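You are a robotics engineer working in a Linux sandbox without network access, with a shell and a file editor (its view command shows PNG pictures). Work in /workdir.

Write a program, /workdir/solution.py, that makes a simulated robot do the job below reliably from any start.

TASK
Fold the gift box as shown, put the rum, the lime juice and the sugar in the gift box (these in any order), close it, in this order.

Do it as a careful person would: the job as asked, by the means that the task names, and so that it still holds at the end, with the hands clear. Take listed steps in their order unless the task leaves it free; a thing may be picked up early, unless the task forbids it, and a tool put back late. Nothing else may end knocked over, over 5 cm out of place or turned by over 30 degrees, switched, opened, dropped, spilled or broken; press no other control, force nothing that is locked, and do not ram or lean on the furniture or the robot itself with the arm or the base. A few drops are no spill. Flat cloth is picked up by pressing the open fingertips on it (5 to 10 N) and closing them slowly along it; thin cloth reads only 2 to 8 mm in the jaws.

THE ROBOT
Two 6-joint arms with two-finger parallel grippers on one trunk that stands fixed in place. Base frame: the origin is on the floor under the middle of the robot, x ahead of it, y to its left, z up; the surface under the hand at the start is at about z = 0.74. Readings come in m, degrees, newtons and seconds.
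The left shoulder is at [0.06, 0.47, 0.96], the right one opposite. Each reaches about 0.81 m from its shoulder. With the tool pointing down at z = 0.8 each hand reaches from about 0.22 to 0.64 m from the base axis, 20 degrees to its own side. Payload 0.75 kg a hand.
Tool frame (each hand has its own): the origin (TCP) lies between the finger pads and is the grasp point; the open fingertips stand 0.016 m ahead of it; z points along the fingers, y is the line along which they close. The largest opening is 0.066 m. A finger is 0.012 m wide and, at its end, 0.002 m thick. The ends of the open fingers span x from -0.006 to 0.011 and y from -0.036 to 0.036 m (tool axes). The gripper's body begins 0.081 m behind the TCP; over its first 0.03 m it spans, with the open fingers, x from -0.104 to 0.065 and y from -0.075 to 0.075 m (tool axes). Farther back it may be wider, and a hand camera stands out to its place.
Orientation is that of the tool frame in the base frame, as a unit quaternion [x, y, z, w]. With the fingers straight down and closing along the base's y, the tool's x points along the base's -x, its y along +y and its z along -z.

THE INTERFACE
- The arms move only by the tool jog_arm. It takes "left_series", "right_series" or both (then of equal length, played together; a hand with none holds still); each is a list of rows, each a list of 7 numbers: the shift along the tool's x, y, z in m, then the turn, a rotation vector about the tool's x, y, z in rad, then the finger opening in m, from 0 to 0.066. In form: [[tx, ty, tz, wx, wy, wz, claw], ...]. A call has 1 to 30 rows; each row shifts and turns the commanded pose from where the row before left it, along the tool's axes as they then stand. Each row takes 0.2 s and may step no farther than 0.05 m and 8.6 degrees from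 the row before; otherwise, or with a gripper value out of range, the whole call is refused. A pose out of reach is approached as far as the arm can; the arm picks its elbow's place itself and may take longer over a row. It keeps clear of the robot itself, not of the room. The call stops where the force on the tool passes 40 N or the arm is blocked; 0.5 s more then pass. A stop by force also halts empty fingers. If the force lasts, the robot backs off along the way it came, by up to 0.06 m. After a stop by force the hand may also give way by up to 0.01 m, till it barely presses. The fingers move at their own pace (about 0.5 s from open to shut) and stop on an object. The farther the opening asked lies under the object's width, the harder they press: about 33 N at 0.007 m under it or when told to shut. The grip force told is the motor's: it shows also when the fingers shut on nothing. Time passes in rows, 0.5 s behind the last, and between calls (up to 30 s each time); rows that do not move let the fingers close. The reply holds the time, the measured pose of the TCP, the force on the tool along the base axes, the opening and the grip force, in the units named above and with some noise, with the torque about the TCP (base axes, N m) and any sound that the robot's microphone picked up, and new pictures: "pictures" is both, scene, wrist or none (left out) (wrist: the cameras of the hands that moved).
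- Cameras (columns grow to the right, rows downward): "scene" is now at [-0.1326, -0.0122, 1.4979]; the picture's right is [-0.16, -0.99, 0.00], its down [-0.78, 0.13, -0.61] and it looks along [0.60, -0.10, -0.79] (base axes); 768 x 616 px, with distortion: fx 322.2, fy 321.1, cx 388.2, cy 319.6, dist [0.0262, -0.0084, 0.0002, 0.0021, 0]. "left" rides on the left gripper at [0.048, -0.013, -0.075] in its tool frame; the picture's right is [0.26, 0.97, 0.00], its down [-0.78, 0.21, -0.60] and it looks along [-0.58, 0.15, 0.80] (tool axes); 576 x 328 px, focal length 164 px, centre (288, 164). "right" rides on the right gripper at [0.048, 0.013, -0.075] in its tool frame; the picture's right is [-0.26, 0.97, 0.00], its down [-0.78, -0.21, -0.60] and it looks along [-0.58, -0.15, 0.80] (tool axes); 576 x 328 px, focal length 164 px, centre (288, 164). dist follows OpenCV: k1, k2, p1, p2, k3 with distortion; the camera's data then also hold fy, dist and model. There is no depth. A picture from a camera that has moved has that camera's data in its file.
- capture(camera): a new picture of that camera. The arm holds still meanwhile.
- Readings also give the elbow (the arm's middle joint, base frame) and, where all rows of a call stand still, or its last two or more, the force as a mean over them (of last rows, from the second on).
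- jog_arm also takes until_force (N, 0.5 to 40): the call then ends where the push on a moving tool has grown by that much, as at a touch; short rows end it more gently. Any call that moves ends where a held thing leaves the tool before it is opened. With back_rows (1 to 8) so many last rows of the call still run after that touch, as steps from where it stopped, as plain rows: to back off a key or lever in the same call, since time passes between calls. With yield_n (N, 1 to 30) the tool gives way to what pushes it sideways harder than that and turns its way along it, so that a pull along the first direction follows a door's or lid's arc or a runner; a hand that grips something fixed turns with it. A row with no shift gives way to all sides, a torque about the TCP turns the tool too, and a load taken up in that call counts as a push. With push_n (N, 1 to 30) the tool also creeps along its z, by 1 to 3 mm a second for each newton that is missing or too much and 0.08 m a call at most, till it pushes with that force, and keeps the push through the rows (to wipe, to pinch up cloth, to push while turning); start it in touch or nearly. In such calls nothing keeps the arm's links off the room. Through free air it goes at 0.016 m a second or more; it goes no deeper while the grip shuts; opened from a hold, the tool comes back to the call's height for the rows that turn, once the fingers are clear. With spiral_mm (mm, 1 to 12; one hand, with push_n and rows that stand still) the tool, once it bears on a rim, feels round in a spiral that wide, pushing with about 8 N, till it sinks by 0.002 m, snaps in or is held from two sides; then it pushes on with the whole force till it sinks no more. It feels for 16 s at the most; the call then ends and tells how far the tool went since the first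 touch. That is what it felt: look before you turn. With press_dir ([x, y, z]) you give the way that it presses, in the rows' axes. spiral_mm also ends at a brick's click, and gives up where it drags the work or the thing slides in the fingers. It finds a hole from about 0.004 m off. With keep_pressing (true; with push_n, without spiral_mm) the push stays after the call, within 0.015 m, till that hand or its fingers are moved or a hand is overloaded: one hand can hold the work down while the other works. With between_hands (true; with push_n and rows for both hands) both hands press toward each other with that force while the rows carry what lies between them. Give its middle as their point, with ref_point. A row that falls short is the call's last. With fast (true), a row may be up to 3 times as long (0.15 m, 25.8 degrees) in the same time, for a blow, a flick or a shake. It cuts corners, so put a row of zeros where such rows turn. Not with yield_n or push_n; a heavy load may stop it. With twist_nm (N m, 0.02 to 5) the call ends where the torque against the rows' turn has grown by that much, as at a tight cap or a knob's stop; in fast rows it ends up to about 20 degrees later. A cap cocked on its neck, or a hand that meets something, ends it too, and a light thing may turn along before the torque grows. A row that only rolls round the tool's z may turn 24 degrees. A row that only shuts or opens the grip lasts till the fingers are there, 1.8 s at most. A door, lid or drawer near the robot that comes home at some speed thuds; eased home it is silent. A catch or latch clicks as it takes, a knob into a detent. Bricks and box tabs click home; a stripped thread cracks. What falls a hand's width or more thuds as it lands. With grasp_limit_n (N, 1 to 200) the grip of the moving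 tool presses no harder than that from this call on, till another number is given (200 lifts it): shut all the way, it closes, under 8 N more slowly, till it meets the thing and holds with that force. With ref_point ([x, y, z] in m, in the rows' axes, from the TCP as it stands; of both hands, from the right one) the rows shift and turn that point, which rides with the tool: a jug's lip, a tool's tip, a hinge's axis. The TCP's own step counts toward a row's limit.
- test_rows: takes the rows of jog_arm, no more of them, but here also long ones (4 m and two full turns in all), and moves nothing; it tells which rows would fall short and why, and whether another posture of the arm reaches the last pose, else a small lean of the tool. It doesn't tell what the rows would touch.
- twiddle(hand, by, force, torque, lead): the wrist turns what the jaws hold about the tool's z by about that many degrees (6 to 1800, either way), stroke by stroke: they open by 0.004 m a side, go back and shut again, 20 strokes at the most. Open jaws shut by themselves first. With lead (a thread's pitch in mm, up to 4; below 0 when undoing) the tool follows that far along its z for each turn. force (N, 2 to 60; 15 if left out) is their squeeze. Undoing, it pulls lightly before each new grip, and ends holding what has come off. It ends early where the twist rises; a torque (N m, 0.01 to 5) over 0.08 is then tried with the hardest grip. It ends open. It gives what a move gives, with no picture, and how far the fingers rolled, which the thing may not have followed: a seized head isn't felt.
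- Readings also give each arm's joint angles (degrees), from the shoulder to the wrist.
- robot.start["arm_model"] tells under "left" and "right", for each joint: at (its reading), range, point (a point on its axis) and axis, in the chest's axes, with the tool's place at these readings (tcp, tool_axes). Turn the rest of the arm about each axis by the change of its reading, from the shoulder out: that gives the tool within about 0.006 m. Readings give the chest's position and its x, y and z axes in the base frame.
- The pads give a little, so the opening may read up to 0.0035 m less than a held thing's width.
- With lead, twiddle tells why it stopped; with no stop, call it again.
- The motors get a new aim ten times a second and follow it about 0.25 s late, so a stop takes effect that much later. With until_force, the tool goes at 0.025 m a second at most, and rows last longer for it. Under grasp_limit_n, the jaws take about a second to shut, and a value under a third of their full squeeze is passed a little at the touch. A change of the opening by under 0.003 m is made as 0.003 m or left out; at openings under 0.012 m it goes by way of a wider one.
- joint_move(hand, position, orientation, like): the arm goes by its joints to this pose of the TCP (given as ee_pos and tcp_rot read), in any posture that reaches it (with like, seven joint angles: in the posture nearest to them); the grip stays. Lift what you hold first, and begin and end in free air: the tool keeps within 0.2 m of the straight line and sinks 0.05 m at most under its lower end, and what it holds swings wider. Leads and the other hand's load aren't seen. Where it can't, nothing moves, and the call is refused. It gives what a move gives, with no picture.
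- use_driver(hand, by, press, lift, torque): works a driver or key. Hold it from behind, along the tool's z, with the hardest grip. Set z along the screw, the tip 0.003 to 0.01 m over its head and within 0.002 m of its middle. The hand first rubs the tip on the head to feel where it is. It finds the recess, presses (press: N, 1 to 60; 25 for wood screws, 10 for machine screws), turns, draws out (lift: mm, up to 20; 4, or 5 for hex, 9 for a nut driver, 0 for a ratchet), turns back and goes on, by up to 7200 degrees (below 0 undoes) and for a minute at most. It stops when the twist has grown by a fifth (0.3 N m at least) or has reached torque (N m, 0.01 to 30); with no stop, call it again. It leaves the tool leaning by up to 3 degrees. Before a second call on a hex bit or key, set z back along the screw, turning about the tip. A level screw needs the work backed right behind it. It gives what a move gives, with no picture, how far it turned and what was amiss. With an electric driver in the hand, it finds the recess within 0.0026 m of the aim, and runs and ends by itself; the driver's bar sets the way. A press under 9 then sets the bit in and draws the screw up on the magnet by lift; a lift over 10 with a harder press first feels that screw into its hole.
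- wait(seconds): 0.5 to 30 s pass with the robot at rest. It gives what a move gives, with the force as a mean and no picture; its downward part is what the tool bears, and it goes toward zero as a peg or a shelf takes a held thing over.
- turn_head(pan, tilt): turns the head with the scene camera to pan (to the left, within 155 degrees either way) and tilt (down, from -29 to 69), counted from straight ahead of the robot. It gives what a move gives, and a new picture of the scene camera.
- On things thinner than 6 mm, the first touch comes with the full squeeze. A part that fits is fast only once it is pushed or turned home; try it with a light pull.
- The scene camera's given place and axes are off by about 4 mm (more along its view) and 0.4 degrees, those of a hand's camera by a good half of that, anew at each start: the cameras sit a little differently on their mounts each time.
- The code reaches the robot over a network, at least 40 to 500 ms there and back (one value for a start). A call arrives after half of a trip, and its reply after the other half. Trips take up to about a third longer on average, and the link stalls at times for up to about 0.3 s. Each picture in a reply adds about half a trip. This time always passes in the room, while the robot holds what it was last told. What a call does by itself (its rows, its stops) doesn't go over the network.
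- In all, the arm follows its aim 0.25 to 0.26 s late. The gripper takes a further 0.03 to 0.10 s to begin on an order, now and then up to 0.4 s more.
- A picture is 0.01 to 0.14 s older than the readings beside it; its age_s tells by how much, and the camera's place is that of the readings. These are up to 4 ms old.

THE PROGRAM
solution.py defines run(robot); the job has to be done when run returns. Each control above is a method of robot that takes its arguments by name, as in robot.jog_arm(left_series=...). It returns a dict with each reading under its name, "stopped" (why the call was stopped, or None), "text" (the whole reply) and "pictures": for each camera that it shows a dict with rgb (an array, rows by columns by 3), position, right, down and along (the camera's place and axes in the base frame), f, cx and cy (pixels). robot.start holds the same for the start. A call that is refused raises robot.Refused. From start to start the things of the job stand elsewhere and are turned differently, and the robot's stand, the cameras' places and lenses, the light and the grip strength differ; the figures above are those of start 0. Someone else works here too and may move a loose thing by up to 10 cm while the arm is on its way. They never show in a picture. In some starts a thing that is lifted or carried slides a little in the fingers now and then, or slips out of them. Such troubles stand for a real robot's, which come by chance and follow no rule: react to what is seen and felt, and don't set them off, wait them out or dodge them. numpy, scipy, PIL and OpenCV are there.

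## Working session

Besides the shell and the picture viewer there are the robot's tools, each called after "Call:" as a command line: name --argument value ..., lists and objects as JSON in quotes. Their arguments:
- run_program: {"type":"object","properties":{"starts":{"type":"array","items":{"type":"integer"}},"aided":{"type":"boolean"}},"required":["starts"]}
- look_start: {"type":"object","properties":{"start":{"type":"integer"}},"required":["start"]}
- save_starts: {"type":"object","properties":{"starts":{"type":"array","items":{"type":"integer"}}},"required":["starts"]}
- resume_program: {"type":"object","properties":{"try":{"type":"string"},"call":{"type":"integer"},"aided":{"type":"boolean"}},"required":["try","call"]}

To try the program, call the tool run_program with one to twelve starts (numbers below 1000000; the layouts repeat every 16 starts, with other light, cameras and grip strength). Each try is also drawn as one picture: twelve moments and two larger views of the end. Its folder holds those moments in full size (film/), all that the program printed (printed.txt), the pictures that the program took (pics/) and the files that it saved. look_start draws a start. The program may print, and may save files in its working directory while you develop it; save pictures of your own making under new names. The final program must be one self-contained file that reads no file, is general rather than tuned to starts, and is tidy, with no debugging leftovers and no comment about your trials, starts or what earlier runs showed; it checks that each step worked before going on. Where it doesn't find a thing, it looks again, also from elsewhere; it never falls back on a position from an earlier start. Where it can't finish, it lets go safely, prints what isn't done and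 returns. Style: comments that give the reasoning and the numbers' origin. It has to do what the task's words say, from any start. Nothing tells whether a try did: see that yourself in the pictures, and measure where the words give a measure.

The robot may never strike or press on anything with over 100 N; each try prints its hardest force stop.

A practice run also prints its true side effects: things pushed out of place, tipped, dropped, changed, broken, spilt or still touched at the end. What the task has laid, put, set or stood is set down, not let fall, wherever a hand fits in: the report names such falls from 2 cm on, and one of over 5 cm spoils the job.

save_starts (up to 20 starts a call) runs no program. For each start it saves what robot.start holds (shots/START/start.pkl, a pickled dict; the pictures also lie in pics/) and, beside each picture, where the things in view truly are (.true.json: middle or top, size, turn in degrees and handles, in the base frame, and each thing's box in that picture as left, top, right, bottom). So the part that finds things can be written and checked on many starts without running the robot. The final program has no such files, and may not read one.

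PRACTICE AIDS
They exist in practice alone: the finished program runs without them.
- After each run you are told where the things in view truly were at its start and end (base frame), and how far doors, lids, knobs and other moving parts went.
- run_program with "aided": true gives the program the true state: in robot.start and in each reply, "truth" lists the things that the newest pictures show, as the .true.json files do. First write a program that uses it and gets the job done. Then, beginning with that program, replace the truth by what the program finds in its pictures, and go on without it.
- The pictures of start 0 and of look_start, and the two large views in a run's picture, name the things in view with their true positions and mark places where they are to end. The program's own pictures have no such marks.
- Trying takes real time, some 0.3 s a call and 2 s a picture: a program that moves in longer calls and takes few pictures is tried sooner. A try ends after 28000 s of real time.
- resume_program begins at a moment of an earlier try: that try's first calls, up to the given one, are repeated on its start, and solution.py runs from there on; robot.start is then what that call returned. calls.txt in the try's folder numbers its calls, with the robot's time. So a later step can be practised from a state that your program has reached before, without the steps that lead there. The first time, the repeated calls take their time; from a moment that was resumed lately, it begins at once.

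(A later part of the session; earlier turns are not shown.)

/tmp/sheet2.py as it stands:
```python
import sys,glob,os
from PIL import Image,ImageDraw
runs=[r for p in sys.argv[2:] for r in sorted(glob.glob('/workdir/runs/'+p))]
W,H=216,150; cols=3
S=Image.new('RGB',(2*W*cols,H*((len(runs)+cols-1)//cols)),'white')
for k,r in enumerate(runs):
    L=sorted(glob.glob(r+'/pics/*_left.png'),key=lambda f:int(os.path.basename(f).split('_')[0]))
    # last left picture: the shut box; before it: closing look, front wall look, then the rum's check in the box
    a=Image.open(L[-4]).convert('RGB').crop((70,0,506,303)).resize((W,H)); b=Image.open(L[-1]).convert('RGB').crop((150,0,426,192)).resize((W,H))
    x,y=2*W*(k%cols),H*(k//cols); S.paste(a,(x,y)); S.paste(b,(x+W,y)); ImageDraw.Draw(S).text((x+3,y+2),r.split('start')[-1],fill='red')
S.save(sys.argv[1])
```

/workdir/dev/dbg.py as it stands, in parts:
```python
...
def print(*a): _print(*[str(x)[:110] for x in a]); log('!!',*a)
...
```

Call:
run_program --starts '[346,347,348,349,350,351,352,353,354,355,356,357]'

```text
start 346: the program ran to its end; ended at 1481 s after 678 calls; force stops 0; side effects: none; picture: runs/127_start346/film.png
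truly, at the start (base frame, m): gift box middle [0.432, 0.045, 0.741], turned 157.0 degrees; rum middle [0.528, 0.478, 0.751], turned -114.0 degrees; gift box inside top [0.431, 0.043, 0.743], turned 157.0 degrees; lime juice middle [0.513, -0.306, 0.75], turned 28.0 degrees; sugar middle [0.296, -0.397, 0.751], turned 179.0 degrees; gift box lid middle [0.339, -0.178, 0.741], turned to 0.0 degrees (shut 90.0, open 0.0); gift box left lid wing middle [0.438, -0.223, 0.741], turned to 0.0 degrees (shut 90.0, open 0.0); gift box back wall middle [0.384, -0.069, 0.741], turned to -0.0 degrees (shut 90.0, open 0.0); gift box left back ear middle [0.494, -0.114, 0.741], turned to 0.0 degrees (shut 90.0, open 0.0); gift box lid flap middle [0.296, -0.283, 0.741], turned to 0.0 degrees (shut 90.0, open 0.0); gift box right lid wing middle [0.238, -0.14, 0.741], turned to 0.0 degrees (shut 90.0, open 0.0); gift box right side middle [0.323, 0.09, 0.741], turned to 0.0 degrees (shut 90.0, open 0.0); gift box right back ear middle [0.276, -0.023, 0.741], turned to 0.0 degrees (shut 90.0, open 0.0); gift box right front ear middle [0.37, 0.203, 0.741], turned to -0.0 degrees (shut 90.0, open 0.0); gift box front wall middle [0.479, 0.159, 0.741], turned to -0.0 degrees (shut 90.0, open 0.0); gift box left side middle [0.541, -0.001, 0.741], turned to 0.0 degrees (shut 90.0, open 0.0)
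truly, at the end (base frame, m): gift box wall top middle [0.361, 0.165, 0.795], turned to 81.4 degrees (shut 90.0, open 0.0); gift box front wall middle [0.361, 0.169, 0.768], turned to 89.5 degrees (shut 90.0, open 0.0); gift box inner wall middle [0.361, 0.162, 0.769], turned to 97.8 degrees (shut 90.0, open 0.0); gift box lid middle [0.362, 0.066, 0.792], turned to 93.1 degrees (shut 90.0, open 0.0); gift box right side middle [0.27, 0.071, 0.768], turned to 89.8 degrees (shut 90.0, open 0.0); gift box right lid wing middle [0.277, 0.067, 0.771], turned to 94.9 degrees (shut 90.0, open 0.0); gift box left side middle [0.454, 0.073, 0.768], turned to 89.8 degrees (shut 90.0, open 0.0); gift box back wall middle [0.363, -0.025, 0.768], turned to 88.5 degrees (shut 90.0, open 0.0)
truly, parts that move: gift box lid turns from 90 (shut) to 0 (open) degrees: 0 at the start, -5 to 93.2 on the way, 93.1 at the end; gift box left lid wing turns from 90 (shut) to 0 (open) degrees: 0 at the start, 0 to 164.6 on the way, 94.6 at the end; gift box back wall turns from 90 (shut) to 0 (open) degrees: -0 at the start, -3.1 to 90.8 on the way, 88.5 at the end; gift box left back ear turns from 90 (shut) to 0 (open) degrees: 0 at the start, -77.7 to 172 on the way, 96.6 at the end; gift box lid flap turns from 90 (shut) to 0 (open) degrees: 0 at the start, -16 to 147.8 on the way, 86.9 at the end; gift box right lid wing turns from 90 (shut) to 0 (open) degrees: 0 at the start, 0 to 165.4 on the way, 94.9 at the end; gift box right side turns from 90 (shut) to 0 (open) degrees: 0 at the start, 0 to 161.2 on the way, 89.8 at the end; gift box right back ear turns from 90 (shut) to 0 (open) degrees: 0 at the start, -78.6 to 172 on the way, 96.3 at the end
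put in the rum: the rum isn't under the hand
The box is folded, filled and closed.

start 347: the program ran to its end; ended at 1541 s after 707 calls; force stops 3, the hardest at 43 N; side effects: none; picture: runs/127_start347/film.png
truly, at the start (base frame, m): gift box middle [0.338, 0.08, 0.741], turned 161.0 degrees; rum middle [0.363, 0.434, 0.751], turned -108.0 degrees; gift box inside top [0.337, 0.078, 0.743], turned 161.0 degrees; lime juice middle [0.547, -0.469, 0.75], turned -152.0 degrees; sugar middle [0.403, -0.423, 0.751], turned -164.0 degrees; gift box left lid wing middle [0.36, -0.187, 0.741], turned to 0.0 degrees (shut 90.0, open 0.0); gift box left back ear middle [0.409, -0.074, 0.741], turned to 0.0 degrees (shut 90.0, open 0.0); gift box lid flap middle [0.223, -0.255, 0.741], turned to 0.0 degrees (shut 90.0, open 0.0); gift box lid middle [0.259, -0.148, 0.741], turned to 0.0 degrees (shut 90.0, open 0.0); gift box right side middle [0.226, 0.118, 0.741], turned to 0.0 degrees (shut 90.0, open 0.0); gift box right back ear middle [0.186, 0.002, 0.741], turned to 0.0 degrees (shut 90.0, open 0.0); gift box back wall middle [0.298, -0.037, 0.741], turned to -0.0 degrees (shut 90.0, open 0.0); gift box right front ear middle [0.266, 0.234, 0.741], turned to -0.0 degrees (shut 90.0, open 0.0); gift box front wall middle [0.378, 0.197, 0.741], turned to -0.0 degrees (shut 90.0, open 0.0); gift box wall top middle [0.387, 0.225, 0.741], turned to -0.0 degrees (shut 90.0, open 0.0); gift box left side middle [0.449, 0.042, 0.741], turned to 0.0 degrees (shut 90.0, open 0.0)
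truly, at the end (base frame, m): gift box wall top middle [0.362, 0.167, 0.795], turned to 83.1 degrees (shut 90.0, open 0.0); gift box front wall middle [0.362, 0.17, 0.768], turned to 89.5 degrees (shut 90.0, open 0.0); gift box inner wall middle [0.362, 0.163, 0.769], turned to 96.1 degrees (shut 90.0, open 0.0); gift box lid flap middle [0.362, 0.159, 0.769], turned to 87.3 degrees (shut 90.0, open 0.0); gift box lid middle [0.363, 0.067, 0.793], turned to 92.7 degrees (shut 90.0, open 0.0); gift box right side middle [0.272, 0.073, 0.768], turned to 90.5 degrees (shut 90.0, open 0.0); gift box right lid wing middle [0.278, 0.069, 0.772], turned to 95.7 degrees (shut 90.0, open 0.0); gift box left side middle [0.454, 0.074, 0.768], turned to 89.8 degrees (shut 90.0, open 0.0)
truly, parts that move: gift box left lid wing turns from 90 (shut) to 0 (open) degrees: 0 at the start, 0 to 163.3 on the way, 93.9 at the end; gift box left back ear turns from 90 (shut) to 0 (open) degrees: 0 at the start, -76.8 to 172 on the way, 96.2 at the end; gift box lid flap turns from 90 (shut) to 0 (open) degrees: 0 at the start, -20.3 to 150.7 on the way, 87.3 at the end; gift box lid turns from 90 (shut) to 0 (open) degrees: 0 at the start, -5.5 to 93.2 on the way, 92.7 at the end; gift box right side turns from 90 (shut) to 0 (open) degrees: 0 at the start, 0 to 161.5 on the way, 90.5 at the end; gift box right back ear turns from 90 (shut) to 0 (open) degrees: 0 at the start, -78.9 to 172 on the way, 97 at the end; gift box back wall turns from 90 (shut) to 0 (open) degrees: -0 at the start, -3.2 to 90.8 on the way, 88.4 at the end; gift box right front ear turns from 90 (shut) to 0 (open) degrees: -0 at the start, -78.8 to 162.7 on the way, 89.6 at the end
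fold the front wall: stopped in row 3 (left hand): the force on the tool passed its limit at 41 N (the readings are from after the stop); the commanded pose is now the measured one
fold the front wall: stopped in row 3 (left hand): the force on the tool passed its limit at 43 N (the readings are from after the stop); the commanded pose is now the measured one
fold the front wall: stopped in row 2 (left hand): the force on the tool passed its limit at 40 N (the readings are from after the stop); the commanded pose is now the measured one
The box is folded, filled and closed.

start 348: the program ran to its end; ended at 1555 s after 647 calls; force stops 0; side effects: none; picture: runs/127_start348/film.png
truly, at the start (base frame, m): gift box middle [0.366, 0.044, 0.741], turned 153.0 degrees; rum middle [0.598, 0.412, 0.751], turned -18.0 degrees; gift box inside top [0.365, 0.043, 0.743], turned 153.0 degrees; lime juice middle [0.479, -0.361, 0.75], turned 154.0 degrees; sugar middle [0.292, -0.407, 0.751], turned 14.0 degrees; gift box left lid wing middle [0.352, -0.223, 0.741], turned to 0.0 degrees (shut 90.0, open 0.0); gift box left back ear middle [0.416, -0.118, 0.741], turned to 0.0 degrees (shut 90.0, open 0.0); gift box lid middle [0.257, -0.171, 0.741], turned to 0.0 degrees (shut 90.0, open 0.0); gift box lid flap middle [0.206, -0.272, 0.741], turned to 0.0 degrees (shut 90.0, open 0.0); gift box right side middle [0.261, 0.098, 0.741], turned to 0.0 degrees (shut 90.0, open 0.0); gift box front wall middle [0.422, 0.154, 0.741], turned to -0.0 degrees (shut 90.0, open 0.0); gift box back wall middle [0.31, -0.066, 0.741], turned to -0.0 degrees (shut 90.0, open 0.0); gift box right front ear middle [0.316, 0.207, 0.741], turned to -0.0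 degrees (shut 90.0, open 0.0); gift box wall top middle [0.435, 0.181, 0.741], turned to -0.0 degrees (shut 90.0, open 0.0); gift box left side middle [0.472, -0.009, 0.741], turned to 0.0 degrees (shut 90.0, open 0.0); gift box inner wall middle [0.448, 0.207, 0.741], turned to -0.0 degrees (shut 90.0, open 0.0)
truly, at the end (base frame, m): gift box wall top middle [0.362, 0.165, 0.795], turned to 82.4 degrees (shut 90.0, open 0.0); gift box front wall middle [0.362, 0.168, 0.768], turned to 89.5 degrees (shut 90.0, open 0.0); gift box inner wall middle [0.362, 0.161, 0.769], turned to 96.8 degrees (shut 90.0, open 0.0); gift box lid flap middle [0.362, 0.157, 0.771], turned to 87.6 degrees (shut 90.0, open 0.0); gift box lid middle [0.363, 0.064, 0.794], turned to 92.2 degrees (shut 90.0, open 0.0); gift box right lid wing middle [0.278, 0.067, 0.773], turned to 95.7 degrees (shut 90.0, open 0.0); gift box right side middle [0.271, 0.071, 0.768], turned to 89.6 degrees (shut 90.0, open 0.0); gift box left lid wing middle [0.448, 0.068, 0.773], turned to 94.3 degrees (shut 90.0, open 0.0); gift box left side middle [0.454, 0.072, 0.768], turned to 89.6 degrees (shut 90.0, open 0.0); gift box back wall middle [0.363, -0.026, 0.768], turned to 88.1 degrees (shut 90.0, open 0.0)
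truly, parts that move: gift box left lid wing turns from 90 (shut) to 0 (open) degrees: 0 at the start, 0 to 163.4 on the way, 94.3 at the end; gift box left back ear turns from 90 (shut) to 0 (open) degrees: 0 at the start, -77.8 to 172 on the way, 93.7 at the end; gift box lid turns from 90 (shut) to 0 (open) degrees: 0 at the start, -4.9 to 92.3 on the way, 92.2 at the end; gift box lid flap turns from 90 (shut) to 0 (open) degrees: 0 at the start, -13.9 to 147 on the way, 87.6 at the end; gift box right side turns from 90 (shut) to 0 (open) degrees: 0 at the start, 0 to 161 on the way, 89.6 at the end; gift box front wall turns from 90 (shut) to 0 (open) degrees: -0 at the start, -0.1 to 90.5 on the way, 89.5 at the end; gift box back wall turns from 90 (shut) to 0 (open) degrees: -0 at the start, -3.2 to 90.8 on the way, 88.1 at the end; gift box right front ear turns from 90 (shut) to 0 (open) degrees: -0 at the start, -78.1 to 163.1 on the way, 89.6 at the end
The box is folded, filled and closed.

start 349: the program ran to its end; ended at 1536 s after 645 calls; force stops 0; side effects: none; picture: runs/127_start349/film.png
truly, at the start (base frame, m): gift box middle [0.405, 0.076, 0.741], turned 163.0 degrees; rum middle [0.378, 0.393, 0.751], turned 42.0 degrees; gift box inside top [0.405, 0.075, 0.743], turned 163.0 degrees; lime juice middle [0.505, -0.307, 0.75], turned 105.0 degrees; sugar middle [0.287, -0.418, 0.751], turned 164.0 degrees; gift box lid flap middle [0.304, -0.264, 0.741], turned to 0.0 degrees (shut 90.0, open 0.0); gift box left lid wing middle [0.439, -0.189, 0.741], turned to 0.0 degrees (shut 90.0, open 0.0); gift box lid middle [0.337, -0.155, 0.741], turned to 0.0 degrees (shut 90.0, open 0.0); gift box right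 side middle [0.292, 0.11, 0.741], turned to 0.0 degrees (shut 90.0, open 0.0); gift box right front ear middle [0.327, 0.227, 0.741], turned to -0.0 degrees (shut 90.0, open 0.0); gift box right back ear middle [0.257, -0.008, 0.741], turned to 0.0 degrees (shut 90.0, open 0.0); gift box front wall middle [0.44, 0.195, 0.741], turned to -0.0 degrees (shut 90.0, open 0.0); gift box back wall middle [0.37, -0.042, 0.741], turned to -0.0 degrees (shut 90.0, open 0.0); gift box right lid wing middle [0.232, -0.128, 0.741], turned to 0.0 degrees (shut 90.0, open 0.0); gift box wall top middle [0.449, 0.223, 0.741], turned to -0.0 degrees (shut 90.0, open 0.0); gift box left back ear middle [0.484, -0.075, 0.741], turned to 0.0 degrees (shut 90.0, open 0.0)
truly, at the end (base frame, m): gift box wall top middle [0.357, 0.164, 0.795], turned to 81.7 degrees (shut 90.0, open 0.0); gift box front wall middle [0.357, 0.167, 0.768], turned to 89.5 degrees (shut 90.0, open 0.0); gift box inner wall middle [0.357, 0.16, 0.769], turned to 97.5 degrees (shut 90.0, open 0.0); gift box lid flap middle [0.357, 0.156, 0.771], turned to 88.2 degrees (shut 90.0, open 0.0); gift box lid middle [0.36, 0.064, 0.794], turned to 91.8 degrees (shut 90.0, open 0.0); gift box right lid wing middle [0.274, 0.065, 0.773], turned to 94.2 degrees (shut 90.0, open 0.0); gift box right side middle [0.268, 0.068, 0.768], turned to 89.7 degrees (shut 90.0, open 0.0); gift box left side middle [0.451, 0.073, 0.768], turned to 89.8 degrees (shut 90.0, open 0.0); gift box back wall middle [0.362, -0.027, 0.768], turned to 88.5 degrees (shut 90.0, open 0.0)
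truly, parts that move: gift box lid flap turns from 90 (shut) to 0 (open) degrees: 0 at the start, -10.8 to 148.7 on the way, 88.2 at the end; gift box left lid wing turns from 90 (shut) to 0 (open) degrees: 0 at the start, -0.3 to 165.5 on the way, 95.6 at the end; gift box lid turns from 90 (shut) to 0 (open) degrees: 0 at the start, -3.8 to 92.1 on the way, 91.8 at the end; gift box right side turns from 90 (shut) to 0 (open) degrees: 0 at the start, 0 to 161.1 on the way, 89.7 at the end; gift box right front ear turns from 90 (shut) to 0 (open) degrees: -0 at the start, -78.4 to 162.6 on the way, 89.6 at the end; gift box right back ear turns from 90 (shut) to 0 (open) degrees: 0 at the start, -78.4 to 172 on the way, 97 at the end; gift box front wall turns from 90 (shut) to 0 (open) degrees: -0 at the start, -0.1 to 90.5 on the way, 89.5 at the end; gift box back wall turns from 90 (shut) to 0 (open) degrees: -0 at the start, -3.1 to 90.9 on the way, 88.5 at the end
The box is folded, filled and closed.

start 350: the program ran to its end; ended at 1630 s after 664 calls; force stops 0; side effects: none; picture: runs/127_start350/film.png
truly, at the start (base frame, m): gift box middle [0.34, 0.096, 0.741], turned -155.0 degrees; rum middle [0.305, 0.399, 0.751], turned -36.0 degrees; gift box inside top [0.34, 0.094, 0.743], turned -155.0 degrees; lime juice middle [0.56, -0.338, 0.75], turned 31.0 degrees; sugar middle [0.361, -0.371, 0.751], turned 12.0 degrees; gift box right lid wing middle [0.348, -0.172, 0.741], turned to 0.0 degrees (shut 90.0, open 0.0); gift box right back ear middle [0.286, -0.065, 0.741], turned to 0.0 degrees (shut 90.0, open 0.0); gift box lid middle [0.443, -0.122, 0.741], turned to 0.0 degrees (shut 90.0, open 0.0); gift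 box back wall middle [0.393, -0.015, 0.741], turned to -0.0 degrees (shut 90.0, open 0.0); gift box lid flap middle [0.492, -0.224, 0.741], turned to 0.0 degrees (shut 90.0, open 0.0); gift box right side middle [0.233, 0.045, 0.741], turned to 0.0 degrees (shut 90.0, open 0.0); gift box front wall middle [0.287, 0.207, 0.741], turned to -0.0 degrees (shut 90.0, open 0.0); gift box right front ear middle [0.18, 0.156, 0.741], turned to -0.0 degrees (shut 90.0, open 0.0); gift box wall top middle [0.274, 0.234, 0.741], turned to -0.0 degrees (shut 90.0, open 0.0); gift box left lid wing middle [0.542, -0.079, 0.741], turned to 0.0 degrees (shut 90.0, open 0.0); gift box inner wall middle [0.261, 0.261, 0.741], turned to 0.0 degrees (shut 90.0, open 0.0)
truly, at the end (base frame, m): gift box wall top middle [0.37, 0.166, 0.795], turned to 81.3 degrees (shut 90.0, open 0.0); gift box front wall middle [0.369, 0.17, 0.768], turned to 89.5 degrees (shut 90.0, open 0.0); gift box inner wall middle [0.37, 0.162, 0.769], turned to 97.9 degrees (shut 90.0, open 0.0); gift box lid flap middle [0.37, 0.158, 0.77], turned to 87.7 degrees (shut 90.0, open 0.0); gift box lid middle [0.371, 0.067, 0.793], turned to 92.3 degrees (shut 90.0, open 0.0); gift box right side middle [0.28, 0.071, 0.768], turned to 91.4 degrees (shut 90.0, open 0.0); gift box left side middle [0.463, 0.074, 0.768], turned to 89.8 degrees (shut 90.0, open 0.0); gift box back wall middle [0.373, -0.024, 0.768], turned to 88.6 degrees (shut 90.0, open 0.0)
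truly, parts that move: gift box right lid wing turns from 90 (shut) to 0 (open) degrees: 0 at the start, -0.3 to 164.4 on the way, 95 at the end; gift box right back ear turns from 90 (shut) to 0 (open) degrees: 0 at the start, -75.9 to 172 on the way, 100 at the end; gift box lid turns from 90 (shut) to 0 (open) degrees: 0 at the start, -3.1 to 92.4 on the way, 92.3 at the end; gift box back wall turns from 90 (shut) to 0 (open) degrees: -0 at the start, -3 to 90.8 on the way, 88.6 at the end; gift box lid flap turns from 90 (shut) to 0 (open) degrees: 0 at the start, -18.3 to 147.2 on the way, 87.7 at the end; gift box right side turns from 90 (shut) to 0 (open) degrees: 0 at the start, 0 to 160.4 on the way, 91.4 at the end; gift box front wall turns from 90 (shut) to 0 (open) degrees: -0 at the start, -0.1 to 90.5 on the way, 89.5 at the end; gift box right front ear turns from 90 (shut) to 0 (open) degrees: -0 at the start, -76 to 161.7 on the way, 89.6 at the end
The box is folded, filled and closed.

start 351: the program ran to its end; ended at 1579 s after 647 calls; force stops 0; side effects: none; picture: runs/127_start351/film.png
truly, at the start (base frame, m): gift box middle [0.399, 0.014, 0.741], turned 157.0 degrees; rum middle [0.544, 0.342, 0.751], turned 46.0 degrees; gift box inside top [0.399, 0.013, 0.743], turned 157.0 degrees; lime juice middle [0.417, -0.416, 0.75], turned 27.0 degrees; sugar middle [0.387, -0.548, 0.751], turned 169.0 degrees; gift box right side middle [0.291, 0.06, 0.741], turned to 0.0 degrees (shut 90.0, open 0.0); gift box right front ear middle [0.338, 0.173, 0.741], turned to -0.0 degrees (shut 90.0, open 0.0); gift box front wall middle [0.447, 0.128, 0.741], turned to -0.0 degrees (shut 90.0, open 0.0); gift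 box right back ear middle [0.243, -0.053, 0.741], turned to 0.0 degrees (shut 90.0, open 0.0); gift box wall top middle [0.459, 0.156, 0.741], turned to -0.0 degrees (shut 90.0, open 0.0); gift box back wall middle [0.352, -0.099, 0.741], turned to -0.0 degrees (shut 90.0, open 0.0); gift box inner wall middle [0.47, 0.183, 0.741], turned to -0.0 degrees (shut 90.0, open 0.0); gift box left side middle [0.508, -0.031, 0.741], turned to 0.0 degrees (shut 90.0, open 0.0); gift box lid middle [0.306, -0.208, 0.741], turned to 0.0 degrees (shut 90.0, open 0.0); gift box left lid wing middle [0.404, -0.253, 0.741], turned to 0.0 degrees (shut 90.0, open 0.0); gift box left front ear middle [0.556, 0.082, 0.741], turned to -0.0 degrees (shut 90.0, open 0.0)
truly, at the end (base frame, m): gift box wall top middle [0.359, 0.167, 0.795], turned to 82.3 degrees (shut 90.0, open 0.0); gift box front wall middle [0.359, 0.17, 0.768], turned to 89.5 degrees (shut 90.0, open 0.0); gift box inner wall middle [0.359, 0.163, 0.769], turned to 96.9 degrees (shut 90.0, open 0.0); gift box lid flap middle [0.359, 0.159, 0.771], turned to 88.1 degrees (shut 90.0, open 0.0); gift box lid middle [0.36, 0.067, 0.794], turned to 91.8 degrees (shut 90.0, open 0.0); gift box right lid wing middle [0.275, 0.07, 0.773], turned to 95.0 degrees (shut 90.0, open 0.0); gift box right side middle [0.269, 0.072, 0.768], turned to 89.8 degrees (shut 90.0, open 0.0); gift box left side middle [0.452, 0.075, 0.768], turned to 89.8 degrees (shut 90.0, open 0.0)
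truly, parts that move: gift box right side turns from 90 (shut) to 0 (open) degrees: 0 at the start, 0 to 161.8 on the way, 89.8 at the end; gift box right front ear turns from 90 (shut) to 0 (open) degrees: -0 at the start, -78.9 to 163.4 on the way, 89.6 at the end; gift box front wall turns from 90 (shut) to 0 (open) degrees: -0 at the start, -0.1 to 90.5 on the way, 89.5 at the end; gift box right back ear turns from 90 (shut) to 0 (open) degrees: 0 at the start, -78.9 to 172 on the way, 98.3 at the end; gift box wall top turns from 90 (shut) to 0 (open) degrees: -0 at the start, -0 to 97.4 on the way, 82.3 at the end; gift box back wall turns from 90 (shut) to 0 (open) degrees: -0 at the start, -3.1 to 91 on the way, 88.7 at the end; gift box inner wall turns from 90 (shut) to 0 (open) degrees: -0 at the start, -0 to 109.3 on the way, 96.9 at the end; gift box left side turns from 90 (shut) to 0 (open) degrees: 0 at the start, 0 to 161.1 on the way, 89.8 at the end
The box is folded, filled and closed.

start 352: the program ran to its end; ended at 1587 s after 675 calls; force stops 0; side effects: none; picture: runs/127_start352/film.png
truly, at the start (base frame, m): gift box middle [0.375, -0.069, 0.741], turned -167.0 degrees; rum middle [0.313, 0.324, 0.751], turned 140.0 degrees; gift box inside top [0.375, -0.071, 0.743], turned -167.0 degrees; lime juice middle [0.274, -0.44, 0.75], turned -178.0 degrees; sugar middle [0.512, -0.509, 0.751], turned -35.0 degrees; gift box front wall middle [0.347, 0.051, 0.741], turned to -0.0 degrees (shut 90.0, open 0.0); gift box wall top middle [0.34, 0.08, 0.741], turned to -0.0 degrees (shut 90.0, open 0.0); gift box inner wall middle [0.334, 0.108, 0.741], turned to -0.0 degrees (shut 90.0, open 0.0); gift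 box right front ear middle [0.232, 0.023, 0.741], turned to -0.0 degrees (shut 90.0, open 0.0); gift box right lid wing middle [0.324, -0.332, 0.741], turned to 0.0 degrees (shut 90.0, open 0.0); gift box right side middle [0.259, -0.096, 0.741], turned to 0.0 degrees (shut 90.0, open 0.0); gift box left front ear middle [0.462, 0.076, 0.741], turned to -0.0 degrees (shut 90.0, open 0.0); gift box left side middle [0.49, -0.043, 0.741], turned to 0.0 degrees (shut 90.0, open 0.0); gift box lid middle [0.429, -0.305, 0.741], turned to 0.0 degrees (shut 90.0, open 0.0); gift box right back ear middle [0.287, -0.215, 0.741], turned to 0.0 degrees (shut 90.0, open 0.0); gift box back wall middle [0.402, -0.19, 0.741], turned to -0.0 degrees (shut 90.0, open 0.0)
truly, at the end (base frame, m): gift box wall top middle [0.362, 0.166, 0.795], turned to 81.3 degrees (shut 90.0, open 0.0); gift box front wall middle [0.362, 0.169, 0.768], turned to 89.5 degrees (shut 90.0, open 0.0); gift box inner wall middle [0.362, 0.162, 0.769], turned to 97.8 degrees (shut 90.0, open 0.0); gift box lid flap middle [0.362, 0.158, 0.771], turned to 88.0 degrees (shut 90.0, open 0.0); gift box lid middle [0.364, 0.066, 0.794], turned to 91.9 degrees (shut 90.0, open 0.0); gift box right lid wing middle [0.279, 0.068, 0.773], turned to 95.3 degrees (shut 90.0, open 0.0); gift box right side middle [0.272, 0.071, 0.768], turned to 89.8 degrees (shut 90.0, open 0.0); gift box left side middle [0.455, 0.074, 0.768], turned to 89.8 degrees (shut 90.0, open 0.0)
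truly, parts that move: gift box front wall turns from 90 (shut) to 0 (open) degrees: -0 at the start, -0.1 to 90.5 on the way, 89.5 at the end; gift box wall top turns from 90 (shut) to 0 (open) degrees: -0 at the start, -0 to 97.4 on the way, 81.3 at the end; gift box inner wall turns from 90 (shut) to 0 (open) degrees: -0 at the start, -0.1 to 109.9 on the way, 97.8 at the end; gift box right front ear turns from 90 (shut) to 0 (open) degrees: -0 at the start, -78.8 to 162 on the way, 89.6 at the end; gift box right lid wing turns from 90 (shut) to 0 (open) degrees: 0 at the start, -0.3 to 164 on the way, 95.3 at the end; gift box right side turns from 90 (shut) to 0 (open) degrees: 0 at the start, 0 to 161.2 on the way, 89.8 at the end; gift box left front ear turns from 90 (shut) to 0 (open) degrees: -0 at the start, -77.4 to 161.9 on the way, 89.6 at the end; gift box left side turns from 90 (shut) to 0 (open) degrees: 0 at the start, 0 to 160.9 on the way, 89.8 at the end
put in the lime juice: stopped in row 3 (right hand): the held thing left the tool; the commanded pose is now the measured one
The box is folded, filled and closed.

start 353: the program ran to its end; ended at 1404 s after 628 calls; force stops 0; side effects: none; picture: runs/127_start353/film.png
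truly, at the start (base frame, m): gift box middle [0.311, 0.087, 0.741], turned -170.0 degrees; rum middle [0.401, 0.343, 0.751], turned 69.0 degrees; gift box inside top [0.311, 0.086, 0.743], turned -170.0 degrees; lime juice middle [0.532, -0.341, 0.75], turned 23.0 degrees; sugar middle [0.294, -0.395, 0.751], turned 91.0 degrees; gift box lid middle [0.355, -0.15, 0.741], turned to 0.0 degrees (shut 90.0, open 0.0); gift box lid flap middle [0.376, -0.262, 0.741], turned to 0.0 degrees (shut 90.0, open 0.0); gift box left lid wing middle [0.462, -0.134, 0.741], turned to 0.0 degrees (shut 90.0, open 0.0); gift box right lid wing middle [0.249, -0.173, 0.741], turned to 0.0 degrees (shut 90.0, open 0.0); gift box right side middle [0.195, 0.066, 0.741], turned to 0.0 degrees (shut 90.0, open 0.0); gift box back wall middle [0.333, -0.034, 0.741], turned to -0.0 degrees (shut 90.0, open 0.0); gift box front wall middle [0.288, 0.208, 0.741], turned to -0.0 degrees (shut 90.0, open 0.0); gift box right back ear middle [0.217, -0.055, 0.741], turned to 0.0 degrees (shut 90.0, open 0.0); gift box left side middle [0.427, 0.109, 0.741], turned to 0.0 degrees (shut 90.0, open 0.0); gift box right front ear middle [0.173, 0.186, 0.741], turned to -0.0 degrees (shut 90.0, open 0.0); gift box wall top middle [0.283, 0.238, 0.741], turned to -0.0 degrees (shut 90.0, open 0.0)
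truly, at the end (base frame, m): gift box wall top middle [0.36, 0.166, 0.795], turned to 83.7 degrees (shut 90.0, open 0.0); gift box front wall middle [0.36, 0.169, 0.768], turned to 89.5 degrees (shut 90.0, open 0.0); gift box inner wall middle [0.36, 0.162, 0.769], turned to 95.4 degrees (shut 90.0, open 0.0); gift box lid flap middle [0.361, 0.158, 0.768], turned to 87.2 degrees (shut 90.0, open 0.0); gift box lid middle [0.362, 0.066, 0.792], turned to 92.8 degrees (shut 90.0, open 0.0); gift box right side middle [0.271, 0.07, 0.768], turned to 90.4 degrees (shut 90.0, open 0.0); gift box right lid wing middle [0.277, 0.067, 0.771], turned to 94.0 degrees (shut 90.0, open 0.0); gift box left side middle [0.454, 0.074, 0.768], turned to 89.8 degrees (shut 90.0, open 0.0); gift box back wall middle [0.364, -0.025, 0.768], turned to 88.6 degrees (shut 90.0, open 0.0)
truly, parts that move: gift box lid turns from 90 (shut) to 0 (open) degrees: 0 at the start, -1.9 to 92.8 on the way, 92.8 at the end; gift box lid flap turns from 90 (shut) to 0 (open) degrees: 0 at the start, -14.2 to 145.5 on the way, 87.2 at the end; gift box left lid wing turns from 90 (shut) to 0 (open) degrees: 0 at the start, -0.2 to 160.7 on the way, 92.4 at the end; gift box right lid wing turns from 90 (shut) to 0 (open) degrees: 0 at the start, -0.2 to 163.8 on the way, 94 at the end; gift box right side turns from 90 (shut) to 0 (open) degrees: 0 at the start, 0 to 161.2 on the way, 90.4 at the end; gift box back wall turns from 90 (shut) to 0 (open) degrees: -0 at the start, -3.1 to 90.8 on the way, 88.6 at the end; gift box front wall turns from 90 (shut) to 0 (open) degrees: -0 at the start, -0.1 to 90.5 on the way, 89.5 at the end; gift box right back ear turns from 90 (shut) to 0 (open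) degrees: 0 at the start, -78.7 to 172 on the way, 98 at the end
The box is folded, filled and closed.

start 354: the program ran to its end; ended at 1448 s after 679 calls; force stops 0; side effects: none; picture: runs/127_start354/film.png
truly, at the start (base frame, m): gift box middle [0.467, 0.046, 0.741], turned -170.0 degrees; rum middle [0.461, 0.421, 0.751], turned 130.0 degrees; gift box inside top [0.467, 0.044, 0.743], turned -170.0 degrees; lime juice middle [0.501, -0.428, 0.75], turned -160.0 degrees; sugar middle [0.352, -0.358, 0.751], turned 93.0 degrees; gift box right side middle [0.351, 0.025, 0.741], turned to 0.0 degrees (shut 90.0, open 0.0); gift box right front ear middle [0.329, 0.146, 0.741], turned to -0.0 degrees (shut 90.0, open 0.0); gift box front wall middle [0.446, 0.167, 0.741], turned to -0.0 degrees (shut 90.0, open 0.0); gift box wall top middle [0.44, 0.196, 0.741], turned to -0.0 degrees (shut 90.0, open 0.0); gift box inner wall middle [0.435, 0.225, 0.741], turned to -0.0 degrees (shut 90.0, open 0.0); gift box right back ear middle [0.372, -0.096, 0.741], turned to 0.0 degrees (shut 90.0, open 0.0); gift box back wall middle [0.488, -0.076, 0.741], turned to -0.0 degrees (shut 90.0, open 0.0); gift box right lid wing middle [0.403, -0.214, 0.741], turned to 0.0 degrees (shut 90.0, open 0.0); gift box left side middle [0.583, 0.066, 0.741], turned to 0.0 degrees (shut 90.0, open 0.0); gift box left front ear middle [0.562, 0.187, 0.741], turned to -0.0 degrees (shut 90.0, open 0.0); gift box lid middle [0.509, -0.192, 0.741], turned to 0.0 degrees (shut 90.0, open 0.0)
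truly, at the end (base frame, m): gift box wall top middle [0.38, 0.164, 0.795], turned to 81.1 degrees (shut 90.0, open 0.0); gift box front wall middle [0.38, 0.167, 0.768], turned to 89.5 degrees (shut 90.0, open 0.0); gift box inner wall middle [0.38, 0.16, 0.769], turned to 98.0 degrees (shut 90.0, open 0.0); gift box lid middle [0.382, 0.064, 0.791], turned to 93.5 degrees (shut 90.0, open 0.0); gift box right side middle [0.29, 0.069, 0.768], turned to 90.4 degrees (shut 90.0, open 0.0); gift box right lid wing middle [0.296, 0.065, 0.77], turned to 92.8 degrees (shut 90.0, open 0.0); gift box left side middle [0.473, 0.072, 0.768], turned to 89.8 degrees (shut 90.0, open 0.0)
truly, parts that move: gift box right side turns from 90 (shut) to 0 (open) degrees: 0 at the start, 0 to 161 on the way, 90.4 at the end; gift box right front ear turns from 90 (shut) to 0 (open) degrees: -0 at the start, -78 to 164.8 on the way, 89.6 at the end; gift box front wall turns from 90 (shut) to 0 (open) degrees: -0 at the start, -0.1 to 90.5 on the way, 89.5 at the end; gift box wall top turns from 90 (shut) to 0 (open) degrees: -0 at the start, -0 to 97.5 on the way, 81.1 at the end; gift box inner wall turns from 90 (shut) to 0 (open) degrees: -0 at the start, -0 to 109.9 on the way, 98 at the end; gift box right back ear turns from 90 (shut) to 0 (open) degrees: 0 at the start, -78 to 171.8 on the way, 90.2 at the end; gift box back wall turns from 90 (shut) to 0 (open) degrees: -0 at the start, -3.1 to 90.9 on the way, 88.5 at the end; gift box right lid wing turns from 90 (shut) to 0 (open) degrees: 0 at the start, -0.2 to 160.9 on the way, 92.8 at the end
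The box is folded, filled and closed.

start 355: the program ran to its end; ended at 1347 s after 634 calls; force stops 0; side effects: none; picture: runs/127_start355/film.png
truly, at the start (base frame, m): gift box middle [0.406, 0.18, 0.741], turned -170.0 degrees; rum middle [0.437, 0.473, 0.751], turned 61.0 degrees; gift box inside top [0.406, 0.178, 0.743], turned -170.0 degrees; lime juice middle [0.546, -0.368, 0.75], turned 36.0 degrees; sugar middle [0.319, -0.218, 0.751], turned -130.0 degrees; gift box front wall middle [0.384, 0.301, 0.741], turned to -0.0 degrees (shut 90.0, open 0.0); gift box wall top middle [0.379, 0.331, 0.741], turned to -0.0 degrees (shut 90.0, open 0.0); gift box left front ear middle [0.501, 0.321, 0.741], turned to -0.0 degrees (shut 90.0, open 0.0); gift box inner wall middle [0.374, 0.36, 0.741], turned to -0.0 degrees (shut 90.0, open 0.0); gift box right lid wing middle [0.343, -0.08, 0.741], turned to 0.0 degrees (shut 90.0, open 0.0); gift box left side middle [0.522, 0.201, 0.741], turned to 0.0 degrees (shut 90.0, open 0.0); gift box lid middle [0.448, -0.058, 0.741], turned to 0.0 degrees (shut 90.0, open 0.0); gift box right front ear middle [0.268, 0.28, 0.741], turned to -0.0 degrees (shut 90.0, open 0.0); gift box lid flap middle [0.468, -0.169, 0.741], turned to 0.0 degrees (shut 90.0, open 0.0); gift box right back ear middle [0.311, 0.039, 0.741], turned to 0.0 degrees (shut 90.0, open 0.0); gift box right side middle [0.29, 0.159, 0.741], turned to 0.0 degrees (shut 90.0, open 0.0)
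truly, at the end (base frame, m): gift box wall top middle [0.362, 0.165, 0.795], turned to 81.5 degrees (shut 90.0, open 0.0); gift box front wall middle [0.361, 0.168, 0.768], turned to 89.5 degrees (shut 90.0, open 0.0); gift box inner wall middle [0.362, 0.161, 0.769], turned to 97.6 degrees (shut 90.0, open 0.0); gift box lid middle [0.364, 0.065, 0.791], turned to 93.5 degrees (shut 90.0, open 0.0); gift box right side middle [0.273, 0.069, 0.768], turned to 91.4 degrees (shut 90.0, open 0.0); gift box left side middle [0.455, 0.073, 0.768], turned to 89.8 degrees (shut 90.0, open 0.0)
truly, parts that move: gift box front wall turns from 90 (shut) to 0 (open) degrees: -0 at the start, -0.1 to 90.5 on the way, 89.5 at the end; gift box wall top turns from 90 (shut) to 0 (open) degrees: -0 at the start, -0 to 97.3 on the way, 81.5 at the end; gift box left front ear turns from 90 (shut) to 0 (open) degrees: -0 at the start, -77.9 to 162.8 on the way, 89.9 at the end; gift box inner wall turns from 90 (shut) to 0 (open) degrees: -0 at the start, -0 to 110.8 on the way, 97.6 at the end; gift box right lid wing turns from 90 (shut) to 0 (open) degrees: 0 at the start, 0 to 164.6 on the way, 94.3 at the end; gift box left side turns from 90 (shut) to 0 (open) degrees: 0 at the start, 0 to 161 on the way, 89.8 at the end; gift box lid turns from 90 (shut) to 0 (open) degrees: 0 at the start, -4.3 to 93.5 on the way, 93.5 at the end; gift box right front ear turns from 90 (shut) to 0 (open) degrees: -0 at the start, -78.8 to 162.3 on the way, 89.6 at the end
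The box is folded, filled and closed.

start 356: the program ran to its end; ended at 1508 s after 649 calls; force stops 0; side effects: none; picture: runs/127_start356/film.png
truly, at the start (base frame, m): gift box middle [0.354, 0.116, 0.741], turned -160.0 degrees; rum middle [0.667, 0.346, 0.751], turned 132.0 degrees; gift box inside top [0.354, 0.115, 0.743], turned -160.0 degrees; lime juice middle [0.549, -0.358, 0.75], turned 116.0 degrees; sugar middle [0.424, -0.319, 0.751], turned -66.0 degrees; gift box right lid wing middle [0.336, -0.151, 0.741], turned to 0.0 degrees (shut 90.0, open 0.0); gift box lid flap middle [0.474, -0.217, 0.741], turned to 0.0 degrees (shut 90.0, open 0.0); gift box lid middle [0.436, -0.111, 0.741], turned to 0.0 degrees (shut 90.0, open 0.0); gift box right back ear middle [0.284, -0.039, 0.741], turned to 0.0 degrees (shut 90.0, open 0.0); gift box right side middle [0.242, 0.076, 0.741], turned to 0.0 degrees (shut 90.0, open 0.0); gift box right front ear middle [0.201, 0.191, 0.741], turned to -0.0 degrees (shut 90.0, open 0.0); gift box back wall middle [0.396, 0.0, 0.741], turned to -0.0 degrees (shut 90.0, open 0.0); gift box left lid wing middle [0.538, -0.077, 0.741], turned to 0.0 degrees (shut 90.0, open 0.0); gift box front wall middle [0.312, 0.232, 0.741], turned to -0.0 degrees (shut 90.0, open 0.0); gift box wall top middle [0.301, 0.26, 0.741], turned to -0.0 degrees (shut 90.0, open 0.0); gift box inner wall middle [0.291, 0.288, 0.741], turned to 0.0 degrees (shut 90.0, open 0.0)
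truly, at the end (base frame, m): gift box wall top middle [0.366, 0.169, 0.795], turned to 81.3 degrees (shut 90.0, open 0.0); gift box front wall middle [0.366, 0.173, 0.768], turned to 89.5 degrees (shut 90.0, open 0.0); gift box inner wall middle [0.366, 0.165, 0.769], turned to 97.9 degrees (shut 90.0, open 0.0); gift box lid middle [0.367, 0.069, 0.792], turned to 93.2 degrees (shut 90.0, open 0.0); gift box right side middle [0.275, 0.075, 0.768], turned to 90.8 degrees (shut 90.0, open 0.0); gift box right lid wing middle [0.281, 0.072, 0.771], turned to 94.9 degrees (shut 90.0, open 0.0); gift box left side middle [0.458, 0.076, 0.768], turned to 89.9 degrees (shut 90.0, open 0.0)
truly, parts that move: gift box right lid wing turns from 90 (shut) to 0 (open) degrees: 0 at the start, -0.2 to 164.4 on the way, 94.9 at the end; gift box lid flap turns from 90 (shut) to 0 (open) degrees: 0 at the start, -10.6 to 137.4 on the way, 86.8 at the end; gift box lid turns from 90 (shut) to 0 (open) degrees: 0 at the start, -2.1 to 93.5 on the way, 93.2 at the end; gift box right back ear turns from 90 (shut) to 0 (open) degrees: 0 at the start, -78 to 172 on the way, 97.1 at the end; gift box right side turns from 90 (shut) to 0 (open) degrees: 0 at the start, 0 to 161 on the way, 90.8 at the end; gift box right front ear turns from 90 (shut) to 0 (open) degrees: -0 at the start, -78 to 163.5 on the way, 89.6 at the end; gift box back wall turns from 90 (shut) to 0 (open) degrees: -0 at the start, -3.1 to 90.8 on the way, 88.5 at the end; gift box left lid wing turns from 90 (shut) to 0 (open) degrees: 0 at the start, 0 to 164.2 on the way, 95 at the end
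The box is folded, filled and closed.

start 357: the program ran to its end; ended at 1511 s after 632 calls; force stops 0; side effects: none; picture: runs/127_start357/film.png
truly, at the start (base frame, m): gift box middle [0.308, 0.027, 0.741], turned 162.0 degrees; rum middle [0.582, 0.318, 0.751], turned -109.0 degrees; gift box inside top [0.308, 0.026, 0.743], turned 162.0 degrees; lime juice middle [0.565, -0.332, 0.75], turned -9.0 degrees; sugar middle [0.34, -0.358, 0.751], turned -97.0 degrees; gift box left lid wing middle [0.333, -0.239, 0.741], turned to 0.0 degrees (shut 90.0, open 0.0); gift box left back ear middle [0.382, -0.126, 0.741], turned to 0.0 degrees (shut 90.0, open 0.0); gift box front wall middle [0.347, 0.144, 0.741], turned to -0.0 degrees (shut 90.0, open 0.0); gift box lid middle [0.232, -0.202, 0.741], turned to 0.0 degrees (shut 90.0, open 0.0); gift box wall top middle [0.357, 0.173, 0.741], turned to -0.0 degrees (shut 90.0, open 0.0); gift box left front ear middle [0.459, 0.106, 0.741], turned to -0.0 degrees (shut 90.0, open 0.0); gift box back wall middle [0.269, -0.09, 0.741], turned to -0.0 degrees (shut 90.0, open 0.0); gift box left side middle [0.42, -0.01, 0.741], turned to 0.0 degrees (shut 90.0, open 0.0); gift box inner wall middle [0.366, 0.2, 0.741], turned to -0.0 degrees (shut 90.0, open 0.0); gift box right front ear middle [0.235, 0.181, 0.741], turned to -0.0 degrees (shut 90.0, open 0.0); gift box right side middle [0.196, 0.065, 0.741], turned to 0.0 degrees (shut 90.0, open 0.0)
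truly, at the end (base frame, m): gift box wall top middle [0.381, 0.138, 0.795], turned to 82.8 degrees (shut 90.0, open 0.0); gift box front wall middle [0.381, 0.141, 0.768], turned to 89.5 degrees (shut 90.0, open 0.0); gift box inner wall middle [0.381, 0.134, 0.769], turned to 96.3 degrees (shut 90.0, open 0.0); gift box lid flap middle [0.381, 0.129, 0.77], turned to 86.6 degrees (shut 90.0, open 0.0); gift box lid middle [0.377, 0.037, 0.793], turned to 93.2 degrees (shut 90.0, open 0.0); gift box right side middle [0.286, 0.048, 0.768], turned to 90.1 degrees (shut 90.0, open 0.0); gift box right lid wing middle [0.292, 0.044, 0.772], turned to 94.6 degrees (shut 90.0, open 0.0); gift box back wall middle [0.373, -0.053, 0.768], turned to 87.7 degrees (shut 90.0, open 0.0)
truly, parts that move: gift box left lid wing turns from 90 (shut) to 0 (open) degrees: 0 at the start, -0.2 to 164.4 on the way, 95.4 at the end; gift box left back ear turns from 90 (shut) to 0 (open) degrees: 0 at the start, -78 to 172 on the way, 89.5 at the end; gift box front wall turns from 90 (shut) to 0 (open) degrees: -0 at the start, -0.1 to 90.5 on the way, 89.5 at the end; gift box lid turns from 90 (shut) to 0 (open) degrees: 0 at the start, -3.8 to 94.3 on the way, 93.2 at the end; gift box wall top turns from 90 (shut) to 0 (open) degrees: -0 at the start, -0 to 97.4 on the way, 82.8 at the end; gift box left front ear turns from 90 (shut) to 0 (open) degrees: -0 at the start, -78.1 to 161.6 on the way, 89.6 at the end; gift box back wall turns from 90 (shut) to 0 (open) degrees: -0 at the start, -3.1 to 90.8 on the way, 87.7 at the end; gift box left side turns from 90 (shut) to 0 (open) degrees: 0 at the start, 0 to 161 on the way, 89.8 at the end
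The box is folded, filled and closed.
```

```bash
cd /workdir && python3 /tmp/sheet2.py /tmp/out127.png '127_*' ; python3 -c "
from PIL import Image
print(Image.open('/tmp/out127.png').size)"; cat runs/127_start347/printed.txt; grep -n -i "stop" runs/127_start347/calls.txt | head -30
```

```text
(1296, 600)
fold the front wall: stopped in row 3 (left hand): the force on the tool passed its limit at 41 N (the readings are from after the stop); the commanded pose is now the measured one
fold the front wall: stopped in row 3 (left hand): the force on the tool passed its limit at 43 N (the readings are from after the stop); the commanded pose is now the measured one
fold the front wall: stopped in row 2 (left hand): the force on the tool passed its limit at 40 N (the readings are from after the stop); the commanded pose is now the measured one
The box is folded, filled and closed.
```

View /tmp/out127.png

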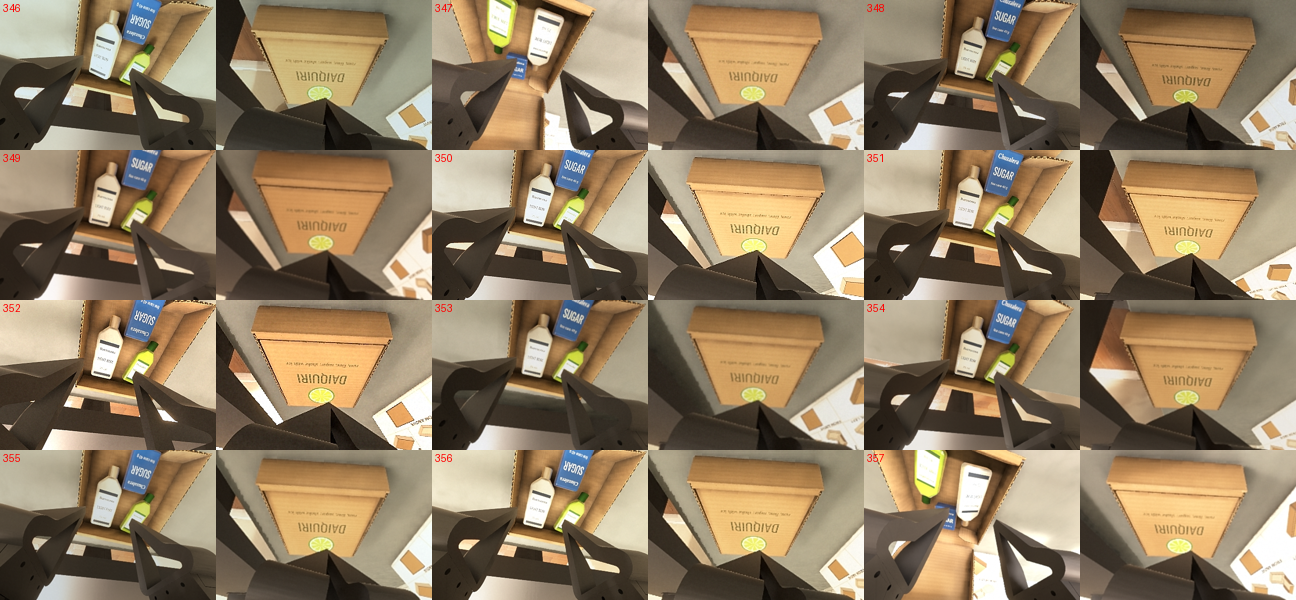

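```bash
cd /workdir && head -5 runs/127_start347/calls.txt; wc -l runs/127_start347/calls.txt; ls runs/127_start347 | head; ls runs/127_start347/pics | wc -l; grep -n "def fold_front" -A75 solution.py
```

```text
1 4.0 s jog_arm
2 4.9 s joint_move
3 7.4 s jog_arm
4 8.2 s joint_move
5 9.4 s turn_head
707 runs/127_start347/calls.txt
calls.txt
film
film.png
pics
printed.txt
solution.py
202
1297:    def fold_front(self):
1298-        """Raises the front wall and rolls its inner half over the ears, till both tabs click into the floor.
1299-
1300-        The outer finger keeps the wall upright while the inner one leads the inner wall down and back."""
1301-        body, pose, creases = self.body, self.front_pose, ("front wall", "wall top", "inner wall")
1302-        stages = (5, 5, 0), (50, 0, 0), (50, 35, 3), (50, 55, 38), (52, 34, 72), (90, 76, 103)
1303-        self.states = [dict(zip(creases, angles)) for angles in stages]
1304-        self.slide(self.work_place())
1305-        if self.eye.angles["front wall"] < 75:
1306-            body.clicks = 0
1307-        way = self.lift_front() if self.eye.angles["inner wall"] < 35 else self.catch_front()
1308-        self.eye.expect(6, dict(zip(creases, (52, 34, 72))))
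1309-        # Stations of front_pose along the arc of the inner wall's end.
1310-        for place in (*way, (58, 47, 18, 46), (62, 35, 10, 38, 7), (68, 24, 4, 32, 14), (74, 18, 0, 28, 20)):
1311-            body.move("left", [pose(*place)], 0.004, opening=place[3] / 1000, gradually=True, grasp_limit_n=200)
1312-        # The tabs scrape over the floor and jam there, unless the inner finger lifts the wall a little as it pushes.
1313-        for _ in range(3):
1314-            body.grip("left", 0, 4, grasp_limit_n=200)
1315-            body.move("left", [pose(86, self.where("left")[2] + 5, 8, 12, 20)] * 4)
1316-            if self.holds("left", 6, 10):
1317-                break
1318-            body.grip("left", 0.027)
1319-            body.move("left", [pose(78, 10, 0, 27, 20)], 0.004)
1320-        need(self.holds("left", 6, 10), "the inner wall isn't between the fingers")
1321-        body.move("left", [pose(88.5, self.where("left")[2] - 3, -2, 9, 20)] * 4)
1322-        self.release("right", 25)
1323-        self.eye.expect(0, dict(zip(creases, (90, 82, 99))))
1324-        self.eye.expect(0, {f"{side} {part}": 90 for side in SIDE.values() for part in ("side", "front ear")})
1325-        if body.clicks < 2:
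1326-            self.press_ridge()
1327-        self.park("right")
1328-        self.release("left", 25)
1329-        self.rise("left", 85)
1330-
1331-    def press_ridge(self):
1332-        """While the left hand holds the tabs over their slots, a right fingertip presses them home."""
1333-        body, rot = self.body, tool(-6, -24, 0)
1334-        ridge = lambda: self.at(np.array([-68, 93.5, 57]) - 2.5 * rot[:, 0], rot)
1335-        on_ridge = lambda: self.where("right")[2] > 46
1336-        for _ in range(3):
1337-            self.over("right", ridge(), 0, 95)
1338-            self.eye.loosen(0.006, 0.03)
1339-            self.look("right")
1340-            self.settle("right", lifted(ridge(), 8))
1341-            body.grip("left", 0, 2, grasp_limit_n=8)
1342-            body.move("right", [ridge()], 0.003, push=-4 * UP)
1343-            # The force read holds up to 15 N of friction besides, so more would come near the stop at 40 N.
1344-            for force in (9, 12, 14):
1345-                if body.clicks < 2 and on_ridge():
1346-                    body.press("right", -force * UP)
1347-            if body.clicks >= 2 or on_ridge():
1348-                break
1349-        body.move("right", [lifted(ridge(), 15), frame(pos=self.force([0, -0.06, 0.05])) @ ridge()], 0.008)
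1350-        # A click that falls between two moves isn't counted, so in the end one has to do.
1351-        need(body.clicks >= (2 if self.attempt < 2 else 1), "the tabs didn't click home")
1352-
1353-    def flatten_ear(self, su):
1354-        """Pushes a back ear on till it lies against its side, so that it no longer springs out against the back wall."""
1355-        body, hand, rot = self.body, "right", astride(-V, -1, 30, 0)
1356-
1357-        def pose(angle):
1358-            along = np.array([-su * np.sin(np.radians(angle)), -np.cos(np.radians(angle)), 0])
1359-            centre = np.array([su * 91.5, -93.1, 53]) + 42 * along - 10 * su * np.cross(along, UP)
1360-            return self.at(centre + 15 * rot[:, 2] - 2.5 * rot[:, 0], rot)
1361-
1362-        self.carry(self.work_place())
1363-        self.over(hand, pose(50), 0)
1364-        self.look(hand)
1365-        body.move(hand, [pose(50)], 0.01)
1366-        angles = np.arange(55, 176, 5)
1367-        body.trace(hand, [pose(a) for a in angles], [self.force(su * np.clip((a - 150) / 10, 0, 1) * U) for a in angles])
1368-        self.robot.wait(seconds=3)
1369-        body.move(hand, [pose(a) for a in np.arange(175, 69, -10)] + [lifted(pose(70), 45)])
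1370-        self.eye.expect(0, {SIDE[su] + " back ear": 100})
1371-
1372-
```

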